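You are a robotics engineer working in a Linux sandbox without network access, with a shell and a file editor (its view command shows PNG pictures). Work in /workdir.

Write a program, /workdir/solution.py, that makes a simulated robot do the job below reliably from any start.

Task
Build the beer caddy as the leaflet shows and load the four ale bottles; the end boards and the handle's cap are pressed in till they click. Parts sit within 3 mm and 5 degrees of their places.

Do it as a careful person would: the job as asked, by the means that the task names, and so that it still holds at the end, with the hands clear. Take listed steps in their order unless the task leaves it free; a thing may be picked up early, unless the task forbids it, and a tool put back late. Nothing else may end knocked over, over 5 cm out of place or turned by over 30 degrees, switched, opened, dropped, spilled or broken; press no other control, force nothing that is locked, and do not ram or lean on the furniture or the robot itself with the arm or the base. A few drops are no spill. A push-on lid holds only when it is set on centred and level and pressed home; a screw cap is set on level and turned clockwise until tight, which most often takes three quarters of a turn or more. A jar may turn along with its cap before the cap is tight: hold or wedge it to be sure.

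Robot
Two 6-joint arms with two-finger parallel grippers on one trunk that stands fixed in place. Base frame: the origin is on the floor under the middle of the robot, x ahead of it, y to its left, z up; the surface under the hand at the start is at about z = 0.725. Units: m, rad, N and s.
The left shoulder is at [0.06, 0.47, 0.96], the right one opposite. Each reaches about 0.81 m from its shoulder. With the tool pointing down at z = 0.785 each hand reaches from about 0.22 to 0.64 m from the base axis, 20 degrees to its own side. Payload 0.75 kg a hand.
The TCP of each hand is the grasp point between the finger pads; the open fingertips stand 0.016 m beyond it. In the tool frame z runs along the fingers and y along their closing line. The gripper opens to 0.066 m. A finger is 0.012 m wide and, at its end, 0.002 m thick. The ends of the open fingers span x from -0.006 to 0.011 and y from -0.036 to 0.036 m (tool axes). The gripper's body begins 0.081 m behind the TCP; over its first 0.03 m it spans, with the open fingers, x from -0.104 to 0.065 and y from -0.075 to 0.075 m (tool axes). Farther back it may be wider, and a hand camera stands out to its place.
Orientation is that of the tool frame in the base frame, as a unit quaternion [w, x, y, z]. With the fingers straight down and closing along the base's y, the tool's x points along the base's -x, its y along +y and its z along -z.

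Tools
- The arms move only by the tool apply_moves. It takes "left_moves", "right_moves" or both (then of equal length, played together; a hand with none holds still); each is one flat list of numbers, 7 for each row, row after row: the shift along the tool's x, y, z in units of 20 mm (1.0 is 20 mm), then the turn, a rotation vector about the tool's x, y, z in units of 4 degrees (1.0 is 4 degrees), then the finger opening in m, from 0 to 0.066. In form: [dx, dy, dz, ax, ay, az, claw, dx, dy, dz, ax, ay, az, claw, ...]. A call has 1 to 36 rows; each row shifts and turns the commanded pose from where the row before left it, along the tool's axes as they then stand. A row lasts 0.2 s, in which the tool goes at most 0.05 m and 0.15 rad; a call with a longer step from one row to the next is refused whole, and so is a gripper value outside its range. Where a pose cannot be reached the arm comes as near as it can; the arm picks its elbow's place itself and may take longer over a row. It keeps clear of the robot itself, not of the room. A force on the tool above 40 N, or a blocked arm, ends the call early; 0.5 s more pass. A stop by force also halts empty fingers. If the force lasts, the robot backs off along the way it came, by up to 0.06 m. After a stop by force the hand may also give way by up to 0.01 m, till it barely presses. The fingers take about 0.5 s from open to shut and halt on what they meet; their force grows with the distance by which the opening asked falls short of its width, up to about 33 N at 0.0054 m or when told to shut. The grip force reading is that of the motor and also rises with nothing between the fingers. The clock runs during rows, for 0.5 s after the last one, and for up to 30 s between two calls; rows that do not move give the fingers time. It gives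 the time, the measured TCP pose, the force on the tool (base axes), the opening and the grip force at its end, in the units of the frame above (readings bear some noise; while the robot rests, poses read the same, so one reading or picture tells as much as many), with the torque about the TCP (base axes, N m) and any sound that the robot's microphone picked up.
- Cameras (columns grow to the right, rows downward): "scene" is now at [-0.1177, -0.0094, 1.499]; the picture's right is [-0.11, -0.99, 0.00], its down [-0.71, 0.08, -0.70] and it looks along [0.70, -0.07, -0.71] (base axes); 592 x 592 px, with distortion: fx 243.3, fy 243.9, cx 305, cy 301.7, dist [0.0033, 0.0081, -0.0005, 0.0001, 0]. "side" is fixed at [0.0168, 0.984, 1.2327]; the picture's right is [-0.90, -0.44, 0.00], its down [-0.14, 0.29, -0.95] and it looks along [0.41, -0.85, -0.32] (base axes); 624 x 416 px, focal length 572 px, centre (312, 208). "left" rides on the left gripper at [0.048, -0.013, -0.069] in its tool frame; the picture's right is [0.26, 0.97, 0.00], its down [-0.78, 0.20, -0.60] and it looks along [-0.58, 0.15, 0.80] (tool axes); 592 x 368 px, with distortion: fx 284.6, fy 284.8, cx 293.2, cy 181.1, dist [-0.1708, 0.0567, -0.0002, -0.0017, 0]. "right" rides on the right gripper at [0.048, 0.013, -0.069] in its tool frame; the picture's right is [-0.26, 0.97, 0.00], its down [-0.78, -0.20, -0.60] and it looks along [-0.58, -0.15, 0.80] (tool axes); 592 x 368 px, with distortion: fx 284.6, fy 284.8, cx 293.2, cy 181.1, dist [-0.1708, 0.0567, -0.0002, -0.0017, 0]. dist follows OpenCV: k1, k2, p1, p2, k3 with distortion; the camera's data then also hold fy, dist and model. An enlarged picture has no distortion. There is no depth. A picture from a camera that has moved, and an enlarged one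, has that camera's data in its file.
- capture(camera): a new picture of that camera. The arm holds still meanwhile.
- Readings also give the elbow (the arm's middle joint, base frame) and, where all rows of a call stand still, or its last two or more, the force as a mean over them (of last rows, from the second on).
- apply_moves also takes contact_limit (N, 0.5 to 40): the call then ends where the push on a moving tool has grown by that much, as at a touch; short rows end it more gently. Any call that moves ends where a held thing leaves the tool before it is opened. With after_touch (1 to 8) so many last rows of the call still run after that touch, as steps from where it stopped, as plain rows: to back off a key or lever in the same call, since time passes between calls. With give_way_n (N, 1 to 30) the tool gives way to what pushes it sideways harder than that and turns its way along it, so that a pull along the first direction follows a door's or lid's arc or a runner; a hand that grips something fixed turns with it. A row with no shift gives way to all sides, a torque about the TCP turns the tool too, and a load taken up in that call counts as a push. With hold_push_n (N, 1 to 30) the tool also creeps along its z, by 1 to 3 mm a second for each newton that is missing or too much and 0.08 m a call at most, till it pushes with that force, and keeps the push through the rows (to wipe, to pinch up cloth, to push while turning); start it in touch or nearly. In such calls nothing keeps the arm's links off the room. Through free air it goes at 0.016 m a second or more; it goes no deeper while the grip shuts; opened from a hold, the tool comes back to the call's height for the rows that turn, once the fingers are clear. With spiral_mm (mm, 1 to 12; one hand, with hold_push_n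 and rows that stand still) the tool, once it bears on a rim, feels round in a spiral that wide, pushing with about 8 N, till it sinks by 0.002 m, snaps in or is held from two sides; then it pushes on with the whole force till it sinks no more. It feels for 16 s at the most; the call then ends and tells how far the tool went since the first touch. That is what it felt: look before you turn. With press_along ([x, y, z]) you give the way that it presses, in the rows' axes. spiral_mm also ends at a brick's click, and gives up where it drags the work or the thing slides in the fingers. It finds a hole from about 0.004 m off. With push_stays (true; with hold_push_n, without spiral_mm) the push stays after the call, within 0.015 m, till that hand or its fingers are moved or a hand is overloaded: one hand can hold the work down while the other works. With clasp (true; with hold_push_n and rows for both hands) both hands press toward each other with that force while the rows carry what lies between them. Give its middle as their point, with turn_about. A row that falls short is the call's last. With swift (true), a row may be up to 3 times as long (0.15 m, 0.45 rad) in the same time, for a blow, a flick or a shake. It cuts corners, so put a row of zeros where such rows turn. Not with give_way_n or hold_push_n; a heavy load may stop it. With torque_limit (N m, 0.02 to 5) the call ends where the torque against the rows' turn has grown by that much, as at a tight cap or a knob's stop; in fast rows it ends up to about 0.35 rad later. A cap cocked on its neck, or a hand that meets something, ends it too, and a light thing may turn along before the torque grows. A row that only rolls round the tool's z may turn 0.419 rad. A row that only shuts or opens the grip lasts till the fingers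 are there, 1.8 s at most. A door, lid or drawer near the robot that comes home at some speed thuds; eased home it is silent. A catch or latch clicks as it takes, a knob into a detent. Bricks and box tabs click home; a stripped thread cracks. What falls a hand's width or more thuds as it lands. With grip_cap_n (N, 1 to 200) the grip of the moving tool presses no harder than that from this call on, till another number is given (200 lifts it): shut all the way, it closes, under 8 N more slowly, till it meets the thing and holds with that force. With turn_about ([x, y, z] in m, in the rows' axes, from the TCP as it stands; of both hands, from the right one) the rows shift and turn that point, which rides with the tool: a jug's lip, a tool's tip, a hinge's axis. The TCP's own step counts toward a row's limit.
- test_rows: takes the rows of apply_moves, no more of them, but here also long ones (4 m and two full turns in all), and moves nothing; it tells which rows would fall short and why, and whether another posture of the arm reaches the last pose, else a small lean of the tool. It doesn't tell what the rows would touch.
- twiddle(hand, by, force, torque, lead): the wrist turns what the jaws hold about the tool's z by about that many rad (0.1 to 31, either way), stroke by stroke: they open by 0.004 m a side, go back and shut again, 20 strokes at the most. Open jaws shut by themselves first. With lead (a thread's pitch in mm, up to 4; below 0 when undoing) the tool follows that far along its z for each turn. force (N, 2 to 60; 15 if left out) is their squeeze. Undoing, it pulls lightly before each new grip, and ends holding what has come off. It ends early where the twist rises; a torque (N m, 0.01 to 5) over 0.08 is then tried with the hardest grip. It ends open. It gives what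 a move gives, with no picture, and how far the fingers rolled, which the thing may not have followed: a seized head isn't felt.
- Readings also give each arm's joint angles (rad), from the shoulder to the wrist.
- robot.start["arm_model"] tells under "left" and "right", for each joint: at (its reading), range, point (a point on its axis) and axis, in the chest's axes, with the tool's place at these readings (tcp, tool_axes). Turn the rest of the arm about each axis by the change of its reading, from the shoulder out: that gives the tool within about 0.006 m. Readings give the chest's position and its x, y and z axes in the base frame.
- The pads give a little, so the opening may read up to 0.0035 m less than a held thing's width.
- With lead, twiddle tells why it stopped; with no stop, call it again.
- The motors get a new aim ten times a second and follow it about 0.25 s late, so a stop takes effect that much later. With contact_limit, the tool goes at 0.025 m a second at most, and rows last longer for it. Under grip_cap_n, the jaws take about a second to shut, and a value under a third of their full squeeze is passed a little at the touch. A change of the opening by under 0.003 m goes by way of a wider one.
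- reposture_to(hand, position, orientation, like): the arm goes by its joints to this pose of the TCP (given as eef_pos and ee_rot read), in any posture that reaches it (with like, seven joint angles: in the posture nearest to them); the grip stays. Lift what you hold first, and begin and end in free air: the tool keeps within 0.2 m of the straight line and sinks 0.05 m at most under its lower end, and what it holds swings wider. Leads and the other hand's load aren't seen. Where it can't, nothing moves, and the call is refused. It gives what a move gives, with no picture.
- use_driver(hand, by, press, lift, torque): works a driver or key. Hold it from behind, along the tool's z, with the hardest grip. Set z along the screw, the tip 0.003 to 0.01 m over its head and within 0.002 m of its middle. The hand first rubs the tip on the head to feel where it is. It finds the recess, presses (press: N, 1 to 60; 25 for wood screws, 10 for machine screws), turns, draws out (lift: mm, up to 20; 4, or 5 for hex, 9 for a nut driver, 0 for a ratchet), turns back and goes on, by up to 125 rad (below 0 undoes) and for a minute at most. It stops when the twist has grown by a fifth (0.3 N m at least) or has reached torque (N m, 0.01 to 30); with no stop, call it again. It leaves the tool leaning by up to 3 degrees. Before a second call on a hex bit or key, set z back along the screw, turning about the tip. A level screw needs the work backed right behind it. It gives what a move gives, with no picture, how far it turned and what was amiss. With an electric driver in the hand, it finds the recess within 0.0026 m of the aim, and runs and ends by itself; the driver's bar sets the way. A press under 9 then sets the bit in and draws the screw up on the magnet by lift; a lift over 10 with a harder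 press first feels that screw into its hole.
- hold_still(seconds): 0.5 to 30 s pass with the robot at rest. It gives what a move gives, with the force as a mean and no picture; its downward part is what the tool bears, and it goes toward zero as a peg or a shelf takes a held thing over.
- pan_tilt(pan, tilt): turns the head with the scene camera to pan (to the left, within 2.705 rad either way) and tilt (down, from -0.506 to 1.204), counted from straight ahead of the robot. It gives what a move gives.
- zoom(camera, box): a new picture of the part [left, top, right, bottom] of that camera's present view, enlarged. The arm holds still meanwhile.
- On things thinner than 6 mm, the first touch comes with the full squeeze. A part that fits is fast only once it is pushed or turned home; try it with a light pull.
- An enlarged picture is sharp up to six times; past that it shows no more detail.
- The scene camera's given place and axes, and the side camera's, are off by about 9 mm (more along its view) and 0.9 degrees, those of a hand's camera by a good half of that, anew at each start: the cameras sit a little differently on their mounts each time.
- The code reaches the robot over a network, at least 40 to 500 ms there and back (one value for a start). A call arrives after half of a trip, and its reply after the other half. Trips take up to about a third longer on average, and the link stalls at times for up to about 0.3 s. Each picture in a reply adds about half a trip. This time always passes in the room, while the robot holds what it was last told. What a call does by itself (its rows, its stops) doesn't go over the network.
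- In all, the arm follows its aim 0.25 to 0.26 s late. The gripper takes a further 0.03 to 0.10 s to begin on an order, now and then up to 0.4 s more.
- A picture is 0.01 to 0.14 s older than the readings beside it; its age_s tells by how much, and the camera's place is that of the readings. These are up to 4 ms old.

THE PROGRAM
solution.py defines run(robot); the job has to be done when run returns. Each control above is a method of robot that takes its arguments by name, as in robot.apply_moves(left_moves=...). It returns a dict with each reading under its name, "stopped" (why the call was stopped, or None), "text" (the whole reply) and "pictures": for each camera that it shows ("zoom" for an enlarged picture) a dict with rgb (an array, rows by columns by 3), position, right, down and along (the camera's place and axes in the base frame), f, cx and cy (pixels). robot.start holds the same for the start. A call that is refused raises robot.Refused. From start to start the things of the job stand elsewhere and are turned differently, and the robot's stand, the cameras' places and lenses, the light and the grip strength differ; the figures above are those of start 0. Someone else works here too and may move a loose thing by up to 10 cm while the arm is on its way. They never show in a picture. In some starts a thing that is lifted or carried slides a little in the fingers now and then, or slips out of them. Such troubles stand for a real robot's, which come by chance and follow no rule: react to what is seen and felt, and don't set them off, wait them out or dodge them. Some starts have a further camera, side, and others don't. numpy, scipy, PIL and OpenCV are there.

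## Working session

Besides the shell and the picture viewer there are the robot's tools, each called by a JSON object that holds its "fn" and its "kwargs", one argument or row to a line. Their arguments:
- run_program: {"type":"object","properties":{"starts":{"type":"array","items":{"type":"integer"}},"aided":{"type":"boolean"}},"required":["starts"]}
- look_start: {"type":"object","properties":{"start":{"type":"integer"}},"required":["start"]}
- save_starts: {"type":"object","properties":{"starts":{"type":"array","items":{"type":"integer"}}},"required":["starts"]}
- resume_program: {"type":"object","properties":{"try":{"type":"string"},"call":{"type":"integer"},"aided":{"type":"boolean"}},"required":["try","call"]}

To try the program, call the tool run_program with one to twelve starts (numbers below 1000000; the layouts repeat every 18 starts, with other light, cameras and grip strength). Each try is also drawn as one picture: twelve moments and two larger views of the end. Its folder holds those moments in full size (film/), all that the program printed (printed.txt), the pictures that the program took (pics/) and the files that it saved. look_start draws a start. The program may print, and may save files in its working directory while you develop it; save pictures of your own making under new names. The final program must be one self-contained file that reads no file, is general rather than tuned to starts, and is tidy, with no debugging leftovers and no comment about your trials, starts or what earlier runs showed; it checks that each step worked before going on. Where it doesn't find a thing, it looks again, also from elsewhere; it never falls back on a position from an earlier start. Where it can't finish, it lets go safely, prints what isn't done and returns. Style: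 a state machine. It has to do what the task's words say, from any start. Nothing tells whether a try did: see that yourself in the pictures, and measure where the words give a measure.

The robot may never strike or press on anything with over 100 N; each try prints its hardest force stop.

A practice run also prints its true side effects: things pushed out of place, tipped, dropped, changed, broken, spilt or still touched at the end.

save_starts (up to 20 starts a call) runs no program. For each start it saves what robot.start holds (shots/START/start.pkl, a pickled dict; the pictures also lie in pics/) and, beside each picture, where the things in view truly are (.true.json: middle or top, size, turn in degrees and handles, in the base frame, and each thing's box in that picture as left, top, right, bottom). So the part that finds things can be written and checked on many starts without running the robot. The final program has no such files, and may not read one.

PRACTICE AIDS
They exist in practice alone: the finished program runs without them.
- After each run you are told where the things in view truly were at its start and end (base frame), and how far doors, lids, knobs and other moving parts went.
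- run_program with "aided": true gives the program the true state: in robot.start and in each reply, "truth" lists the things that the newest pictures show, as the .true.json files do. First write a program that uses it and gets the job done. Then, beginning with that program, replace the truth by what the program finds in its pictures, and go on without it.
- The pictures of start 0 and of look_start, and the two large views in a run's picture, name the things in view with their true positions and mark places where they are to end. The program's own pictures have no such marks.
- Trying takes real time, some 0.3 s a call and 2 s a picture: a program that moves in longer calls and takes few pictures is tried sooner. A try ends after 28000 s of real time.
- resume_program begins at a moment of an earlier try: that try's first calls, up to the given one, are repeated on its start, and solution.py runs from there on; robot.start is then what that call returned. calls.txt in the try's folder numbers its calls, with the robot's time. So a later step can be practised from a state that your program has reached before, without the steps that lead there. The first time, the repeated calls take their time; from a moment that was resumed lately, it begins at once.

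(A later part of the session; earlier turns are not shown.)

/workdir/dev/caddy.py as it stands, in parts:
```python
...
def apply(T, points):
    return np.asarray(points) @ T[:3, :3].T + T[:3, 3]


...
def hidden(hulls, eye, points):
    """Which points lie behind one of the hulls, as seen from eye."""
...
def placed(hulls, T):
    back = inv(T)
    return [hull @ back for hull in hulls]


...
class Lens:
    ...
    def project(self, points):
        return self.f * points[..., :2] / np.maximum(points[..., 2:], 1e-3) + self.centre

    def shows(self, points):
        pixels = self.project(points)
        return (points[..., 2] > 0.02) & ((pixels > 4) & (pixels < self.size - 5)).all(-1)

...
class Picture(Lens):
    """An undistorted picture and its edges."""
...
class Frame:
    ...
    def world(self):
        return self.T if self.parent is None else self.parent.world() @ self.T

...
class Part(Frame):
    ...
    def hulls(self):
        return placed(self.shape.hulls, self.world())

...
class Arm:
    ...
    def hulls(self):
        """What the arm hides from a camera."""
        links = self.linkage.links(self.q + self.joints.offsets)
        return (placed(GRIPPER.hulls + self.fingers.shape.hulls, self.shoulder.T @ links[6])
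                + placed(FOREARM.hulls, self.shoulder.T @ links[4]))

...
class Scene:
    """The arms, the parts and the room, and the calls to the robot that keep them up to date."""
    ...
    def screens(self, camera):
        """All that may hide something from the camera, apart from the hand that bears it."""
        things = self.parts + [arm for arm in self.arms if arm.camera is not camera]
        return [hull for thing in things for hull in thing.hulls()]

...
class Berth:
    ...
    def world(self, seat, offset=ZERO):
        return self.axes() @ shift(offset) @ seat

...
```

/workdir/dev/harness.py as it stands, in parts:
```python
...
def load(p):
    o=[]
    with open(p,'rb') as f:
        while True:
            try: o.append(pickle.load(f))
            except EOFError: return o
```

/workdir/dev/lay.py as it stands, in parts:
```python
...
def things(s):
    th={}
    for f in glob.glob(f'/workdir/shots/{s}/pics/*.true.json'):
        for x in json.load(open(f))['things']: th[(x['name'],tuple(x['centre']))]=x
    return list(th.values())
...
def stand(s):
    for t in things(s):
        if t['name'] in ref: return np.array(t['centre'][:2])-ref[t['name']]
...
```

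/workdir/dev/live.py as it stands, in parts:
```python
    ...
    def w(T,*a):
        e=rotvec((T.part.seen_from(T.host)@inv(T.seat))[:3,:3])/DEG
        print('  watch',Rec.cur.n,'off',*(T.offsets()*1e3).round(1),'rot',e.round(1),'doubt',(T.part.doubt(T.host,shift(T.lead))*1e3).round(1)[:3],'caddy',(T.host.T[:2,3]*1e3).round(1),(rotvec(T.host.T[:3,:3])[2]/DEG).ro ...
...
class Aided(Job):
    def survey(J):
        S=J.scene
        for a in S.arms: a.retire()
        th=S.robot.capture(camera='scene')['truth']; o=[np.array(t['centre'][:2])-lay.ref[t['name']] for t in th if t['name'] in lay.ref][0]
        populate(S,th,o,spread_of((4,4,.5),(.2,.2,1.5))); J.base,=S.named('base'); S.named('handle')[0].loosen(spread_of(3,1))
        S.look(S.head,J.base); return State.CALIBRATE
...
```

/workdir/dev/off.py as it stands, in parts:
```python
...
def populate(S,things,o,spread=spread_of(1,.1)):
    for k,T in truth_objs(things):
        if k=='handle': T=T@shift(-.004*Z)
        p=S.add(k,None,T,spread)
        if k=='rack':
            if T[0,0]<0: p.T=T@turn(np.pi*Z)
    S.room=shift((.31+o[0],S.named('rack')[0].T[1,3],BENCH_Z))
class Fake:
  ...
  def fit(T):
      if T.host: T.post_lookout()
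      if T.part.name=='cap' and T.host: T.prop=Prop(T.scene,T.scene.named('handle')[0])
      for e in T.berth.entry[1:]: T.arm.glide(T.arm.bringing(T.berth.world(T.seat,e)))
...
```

```bash
cd /workdir/dev && ls ../runs/038_start19/pics; python3 - <<'E'
from live import *
for f in sorted(glob.glob('../runs/038*/survey.pkl')):
    J,d,t,t0=pickle.load(open(f,'rb')); print(f[-13:-11],np.array(d['position']),np.array(d['along']),round(d['f']),d['rgb'].shape,'| start',J.scene.head.T[:3,3],J.scene.head.T[:3,2],J.scene.head.lens.f/2,J.scene.head.lens.size/2)
for s in range(18):
    st=pickle.load(open(f'../shots/{s}/start.pkl','rb'))
    print(s,st.get('head pan, tilt'),*[(k,np.array(d['position']),np.array(d['along']),round(d['f'])) for k,d in st['pictures'].items() if k in('scene','side')])
E
```

```text
000_left.json
000_left.png
000_right.json
000_right.png
000_scene.json
000_scene.png
000_side.json
000_side.png
004_zoom.json
004_zoom.png
19 [0.54 0.56 1.39] [-0.24 -0.7  -0.67] 634 (592, 592, 3) | start [0.54 0.56 1.39] [-0.24 -0.7  -0.67] 633.4 [592. 592.]
20 [0.34 0.61 1.45] [ 0.11 -0.68 -0.73] 706 (592, 592, 3) | start [0.34 0.61 1.45] [ 0.11 -0.68 -0.73] 694.3 [592. 592.]
21 [ 0.16 -0.65  1.34] [ 0.33  0.71 -0.62] 668 (592, 592, 3) | start [ 0.16 -0.65  1.34] [ 0.33  0.71 -0.62] 635.9 [592. 592.]
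22 [0.16 0.76 1.36] [ 0.25 -0.7  -0.66] 695 (592, 592, 3) | start [0.16 0.76 1.36] [ 0.25 -0.7  -0.66] 692.5 [592. 592.]
26 [0.66 0.36 1.51] [-0.36 -0.52 -0.78] 594 (592, 592, 3) | start [0.66 0.36 1.51] [-0.36 -0.52 -0.78] 593.4 [592. 592.]
27 [0.7  0.57 1.48] [-0.36 -0.55 -0.75] 617 (592, 592, 3) | start [0.7  0.57 1.48] [-0.36 -0.55 -0.75] 616.4 [592. 592.]
29 [-0.1  -0.93  1.86] [ 0.39  0.59 -0.71] 852 (592, 592, 3) | start [-0.1  -0.93  1.86] [ 0.39  0.59 -0.71] 806.9 [592. 592.]
32 [ 0.22 -0.74  1.34] [ 0.38  0.75 -0.53] 592 (592, 592, 3) | start [ 0.22 -0.74  1.34] [ 0.38  0.75 -0.53] 591.2 [592. 592.]
34 [0.69 0.68 1.43] [-0.34 -0.59 -0.73] 664 (592, 592, 3) | start [0.69 0.68 1.43] [-0.34 -0.59 -0.73] 663.2 [592. 592.]
35 [0.8  1.08 1.9 ] [-0.3  -0.69 -0.66] 996 (592, 592, 3) | start [0.8  1.08 1.9 ] [-0.3  -0.69 -0.66] 806.9 [592. 592.]
43 [ 0.15 -0.92  1.61] [ 0.32  0.74 -0.59] 821 (592, 592, 3) | start [ 0.15 -0.92  1.61] [ 0.32  0.74 -0.6 ] 806.9 [592. 592.]
48 [ 0.63 -0.72  1.39] [-0.32  0.73 -0.6 ] 698 (592, 592, 3) | start [ 0.63 -0.72  1.39] [-0.32  0.73 -0.6 ] 697.4 [592. 592.]
0 [-0.105, 0.796] ('scene', array([-0.12, -0.01,  1.5 ]), array([ 0.7 , -0.07, -0.71]), 243) ('side', array([0.02, 0.98, 1.23]), array([ 0.41, -0.85, -0.32]), 572)
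1 None ('scene', array([ 0.74, -0.41,  1.56]), array([-0.39,  0.41, -0.82]), 646) ('side', array([ 0.17, -0.8 ,  1.2 ]), array([ 0.31,  0.86, -0.4 ]), 572)
2 None ('scene', array([ 0.23, -0.72,  1.36]), array([ 0.21,  0.8 , -0.57]), 562) ('side', array([0.23, 0.75, 1.17]), array([ 0.19, -0.9 , -0.4 ]), 542)
3 None ('scene', array([0.27, 0.68, 1.39]), array([ 0.19, -0.75, -0.63]), 577) ('side', array([ 0.21, -0.73,  1.21]), array([ 0.27,  0.83, -0.48]), 488)
4 None ('scene', array([0.57, 0.62, 1.5 ]), array([-0.31, -0.55, -0.78]), 649) ('side', array([ 0.17, -0.64,  1.25]), array([ 0.26,  0.85, -0.45]), 502)
5 None ('scene', array([ 0.54, -0.65,  1.36]), array([-0.2 ,  0.78, -0.59]), 807) ('side', array([-0.13, -0.96,  1.29]), array([ 0.43,  0.83, -0.36]), 572)
6 None ('scene', array([0.94, 0.54, 1.76]), array([-0.46, -0.45, -0.76]), 807) ('side', array([ 0.08, -0.  ,  1.66]), array([ 0.35, -0.05, -0.94]), 572)
7 None ('scene', array([ 0.08, -0.72,  1.67]), array([ 0.39,  0.61, -0.69]), 785) ('side', array([-0.26,  0.4 ,  1.18]), array([ 0.76, -0.55, -0.35]), 476)
8 None ('scene', array([-0.15,  0.38,  1.35]), array([ 0.57, -0.57, -0.59]), 570) ('side', array([ 0.17, -0.81,  1.2 ]), array([ 0.25,  0.88, -0.4 ]), 572)
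9 None ('scene', array([-0.25, -1.25,  2.12]), array([ 0.35,  0.63, -0.69]), 807) ('side', array([-0.08, -0.98,  1.25]), array([ 0.51,  0.79, -0.34]), 572)
10 None ('scene', array([0.62, 0.66, 1.32]), array([-0.33, -0.74, -0.58]), 646) ('side', array([ 0.03, -1.06,  1.08]), array([ 0.32,  0.93, -0.19]), 572)
11 None ('scene', array([ 0.  , -0.66,  1.65]), array([ 0.44,  0.48, -0.75]), 520) ('side', array([-0.16,  1.45,  1.33]), array([ 0.42, -0.86, -0.29]), 572)
12 None ('scene', array([ 0.02, -0.75,  1.87]), array([ 0.32,  0.54, -0.78]), 807) ('side', array([ 0.19, -1.23,  1.19]), array([ 0.16,  0.95, -0.27]), 572)
13 None ('scene', array([0.24, 0.86, 1.58]), array([ 0.18, -0.77, -0.61]), 807) ('side', array([ 0.05, -0.76,  1.2 ]), array([ 0.56,  0.75, -0.36]), 572)
14 None ('scene', array([ 0.21, -0.73,  1.34]), array([ 0.4 ,  0.75, -0.53]), 585) ('side', array([0.28, 1.03, 1.22]), array([ 0.19, -0.93, -0.31]), 572)
15 None ('scene', array([0.57, 0.67, 1.48]), array([-0.19, -0.65, -0.74]), 648) ('side', array([0.04, 0.72, 1.19]), array([ 0.56, -0.7 , -0.43]), 561)
16 None ('scene', array([ 0.2 , -0.57,  1.3 ]), array([ 0.28,  0.8 , -0.53]), 807) ('side', array([0.18, 0.86, 1.2 ]), array([ 0.29, -0.85, -0.44]), 518)
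17 [-0.094, 0.979] ('scene', array([-0.13, -0.01,  1.48]), array([ 0.56, -0.05, -0.83]), 302) ('side', array([0.22, 0.75, 1.04]), array([ 0.15, -0.96, -0.22]), 526)
```

```bash
cd /workdir/dev && cat > col.py <<'E'
from live import *
import io,contextlib
g=lambda *a:np.array(list(itertools.product(*a)),float)*MM
P=dict(base=[('base',g((-85,0,85),(-60,0,60),[22]))],rack=[('rack',g((-65,-18,28),(-80,-60,60,80),[8.7]))],slat=[('slat',g((-4,4),(-60,-45,45,60),[30]))],
  bottle=[('crown',g((-4,4),(-4,4),[206])),('glass',np.array([(22*np.cos(a),22*np.sin(a),138) for a in range(6)])*MM),('label',np.array([(30.5*np.cos(a),30.5*np.sin(a),90) for a in range(6)])*MM)],cap=[('cap',g((-5,5),(-5,5),[18]))],board=[('board',g((-20,20),(-6,6),(120,150)))])
out={}
def do(S,pic,tag):
    eye=pic.camera.world()[:3,3]; H=S.screens(pic.camera)+placed(ROOM.hulls[2:3],S.room); back=inv(pic.camera.world())
    def cols(w):
        k=~hidden(H,eye,w)&pic.shows(apply(back,w)); px=np.rint(pic.project(apply(back,w[k]))).astype(int); return pic.log[px[:,1],px[:,0]]
    f=lambda c:np.c_[c[:,0]-c[:,1],c[:,1]-c[:,2],c.mean(1)]
    b=np.median(f(cols(apply(S.room,g(range(20,300,20),range(-560,120,20),[1])))),0); out.setdefault('bench',[]).append(np.r_[b,b])
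    for p in sorted(S.parts,key=lambda p:p.name!='base'):
        s=S.fit(pic,[p],.55)
        if s and s>.55:
            for n,pts in P.get(p.name,[]):
                c=cols(apply(p.world(),pts))
                if len(c): m=np.median(f(c),0); out.setdefault(n,[]).append(np.r_[m,m-b])
for fn in sorted(glob.glob('../runs/038*/survey.pkl')):
    J,d,t,t0=pickle.load(open(fn,'rb')); s=int(fn[-13:-11])%18; S=J.scene; populate(S,lay.things(s),lay.stand(s)); do(S,Picture(d,S.head),s)
for s in range(18):
  for c in ('scene','side'):
    r=Fake(s)
    if c not in r.start['pictures']: continue
    d=r.start['pictures']['scene']=r.start['pictures'][c]; S=Scene(r); populate(S,lay.things(s),lay.stand(s))
    if 'dist' in d: d['rgb']=cv2.undistort(np.array(d['rgb']),np.array([[d['f'],0,d['cx']],[0,d['f'],d['cy']],[0,0,1]]),np.array(d['dist']))
    do(S,Picture(d,S.head),s); print(s,c,d.get('model'),d.get('dist'),d['rgb'].shape) if s<4 else 0
for n,v in out.items():
    v=np.array(v); print(n,len(v),*np.percentile(v[:,:3],(3,50,97),axis=0),'| rel',*np.percentile(v[:,3:],(3,50,97),axis=0))
E
python3 col.py; rm -rf ov
```

```text
0 scene radial [ 0.    0.01 -0.    0.    0.  ] (592, 592, 3)
0 side None None (416, 624, 3)
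1 scene radial [ 0.    0.01 -0.    0.    0.  ] (592, 592, 3)
1 side None None (416, 624, 3)
2 scene radial [ 0.    0.01 -0.    0.    0.  ] (592, 592, 3)
2 side None None (416, 624, 3)
3 scene radial [ 0.    0.01 -0.    0.    0.  ] (592, 592, 3)
3 side None None (416, 624, 3)
bench 48 [0.14 0.24 4.6 ] [0.21 0.34 4.86] [0.29 0.4  5.15] | rel [0.14 0.24 4.6 ] [0.21 0.34 4.86] [0.29 0.4  5.15]
base 47 [0.11 0.07 4.21] [0.21 0.15 4.54] [0.3  0.26 4.8 ] | rel [-0.1  -0.23 -0.59] [ 0.   -0.19 -0.37] [ 0.05 -0.09  0.02]
slat 87 [-0.35 -0.05  3.8 ] [-0.14  0.12  4.34] [0.1  0.2  5.01] | rel [-0.55 -0.34 -0.93] [-0.34 -0.22 -0.57] [-0.12 -0.08  0.18]
crown 161 [0.01 0.01 3.92] [0.37 0.12 4.5 ] [1.02 0.37 5.26] | rel [-0.2  -0.32 -0.9 ] [ 0.13 -0.22 -0.37] [0.81 0.03 0.47]
glass 172 [0.04 0.01 3.86] [0.17 0.1  4.26] [0.3  0.3  4.88] | rel [-0.17 -0.32 -1.  ] [-0.04 -0.23 -0.61] [ 0.06 -0.    0.11]
label 169 [0.07 0.05 3.89] [0.19 0.32 4.56] [0.36 0.44 5.13] | rel [-0.13 -0.28 -0.92] [-0.02 -0.02 -0.33] [0.15 0.16 0.2 ]
board 70 [0.04 0.03 4.24] [0.18 0.32 4.75] [0.25 0.4  5.28] | rel [-0.19 -0.28 -0.54] [-0.03 -0.01 -0.12] [0.03 0.08 0.5 ]
cap 41 [0.15 0.13 4.03] [0.23 0.28 4.63] [0.3  0.39 5.09] | rel [-0.03 -0.18 -0.79] [ 0.01 -0.05 -0.23] [0.05 0.06 0.15]
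rack 42 [-0.22 -0.05  4.11] [-0.02  0.02  4.81] [0.12 0.14 5.07] | rel [-0.42 -0.38 -0.63] [-0.24 -0.31 -0.08] [-0.12 -0.18  0.13]
```

```bash
cd /workdir/dev && sed -i 's/        k=~hidden(H,eye,w)/        back=inv(pic.camera.world()); H=S.screens(pic.camera)+placed(ROOM.hulls[2:3],S.room); k=~hidden(H,eye,w)/' col.py && python3 col.py | tail -9; rm -rf ov
```

```text
bench 48 [0.14 0.24 4.6 ] [0.21 0.34 4.86] [0.29 0.4  5.15] | rel [0.14 0.24 4.6 ] [0.21 0.34 4.86] [0.29 0.4  5.15]
base 47 [0.1  0.05 4.28] [0.21 0.15 4.52] [0.29 0.23 4.79] | rel [-0.07 -0.25 -0.55] [ 0.   -0.19 -0.36] [ 0.04 -0.13 -0.13]
slat 89 [-0.34  0.07  3.79] [-0.15  0.12  4.19] [-0.04  0.17  4.46] | rel [-0.53 -0.26 -1.  ] [-0.38 -0.21 -0.68] [-0.26 -0.13 -0.44]
crown 163 [0.42 0.02 4.15] [0.89 0.09 4.49] [1.07 0.17 4.99] | rel [ 0.21 -0.33 -0.64] [ 0.68 -0.24 -0.35] [ 0.85 -0.11  0.03]
glass 172 [0.03 0.02 3.99] [0.15 0.1  4.27] [0.28 0.25 4.72] | rel [-0.15 -0.32 -0.86] [-0.06 -0.24 -0.59] [ 0.06 -0.07 -0.16]
label 168 [0.08 0.16 4.08] [0.16 0.35 4.75] [0.29 0.44 5.2 ] | rel [-0.12 -0.13 -0.77] [-0.05  0.01 -0.08] [0.05 0.15 0.2 ]
board 84 [0.12 0.21 4.29] [0.19 0.33 4.69] [0.25 0.4  4.97] | rel [-0.07 -0.08 -0.48] [-0.02 -0.   -0.16] [0.05 0.08 0.05]
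cap 43 [0.13 0.07 4.25] [0.22 0.16 4.47] [0.28 0.22 4.8 ] | rel [-0.05 -0.24 -0.51] [-0.   -0.18 -0.38] [ 0.04 -0.1  -0.18]
rack 43 [-0.08 -0.06  4.63] [-0.02 -0.    4.88] [0.04 0.06 5.1 ] | rel [-0.28 -0.39 -0.19] [-0.24 -0.34  0.01] [-0.17 -0.21  0.19]
```

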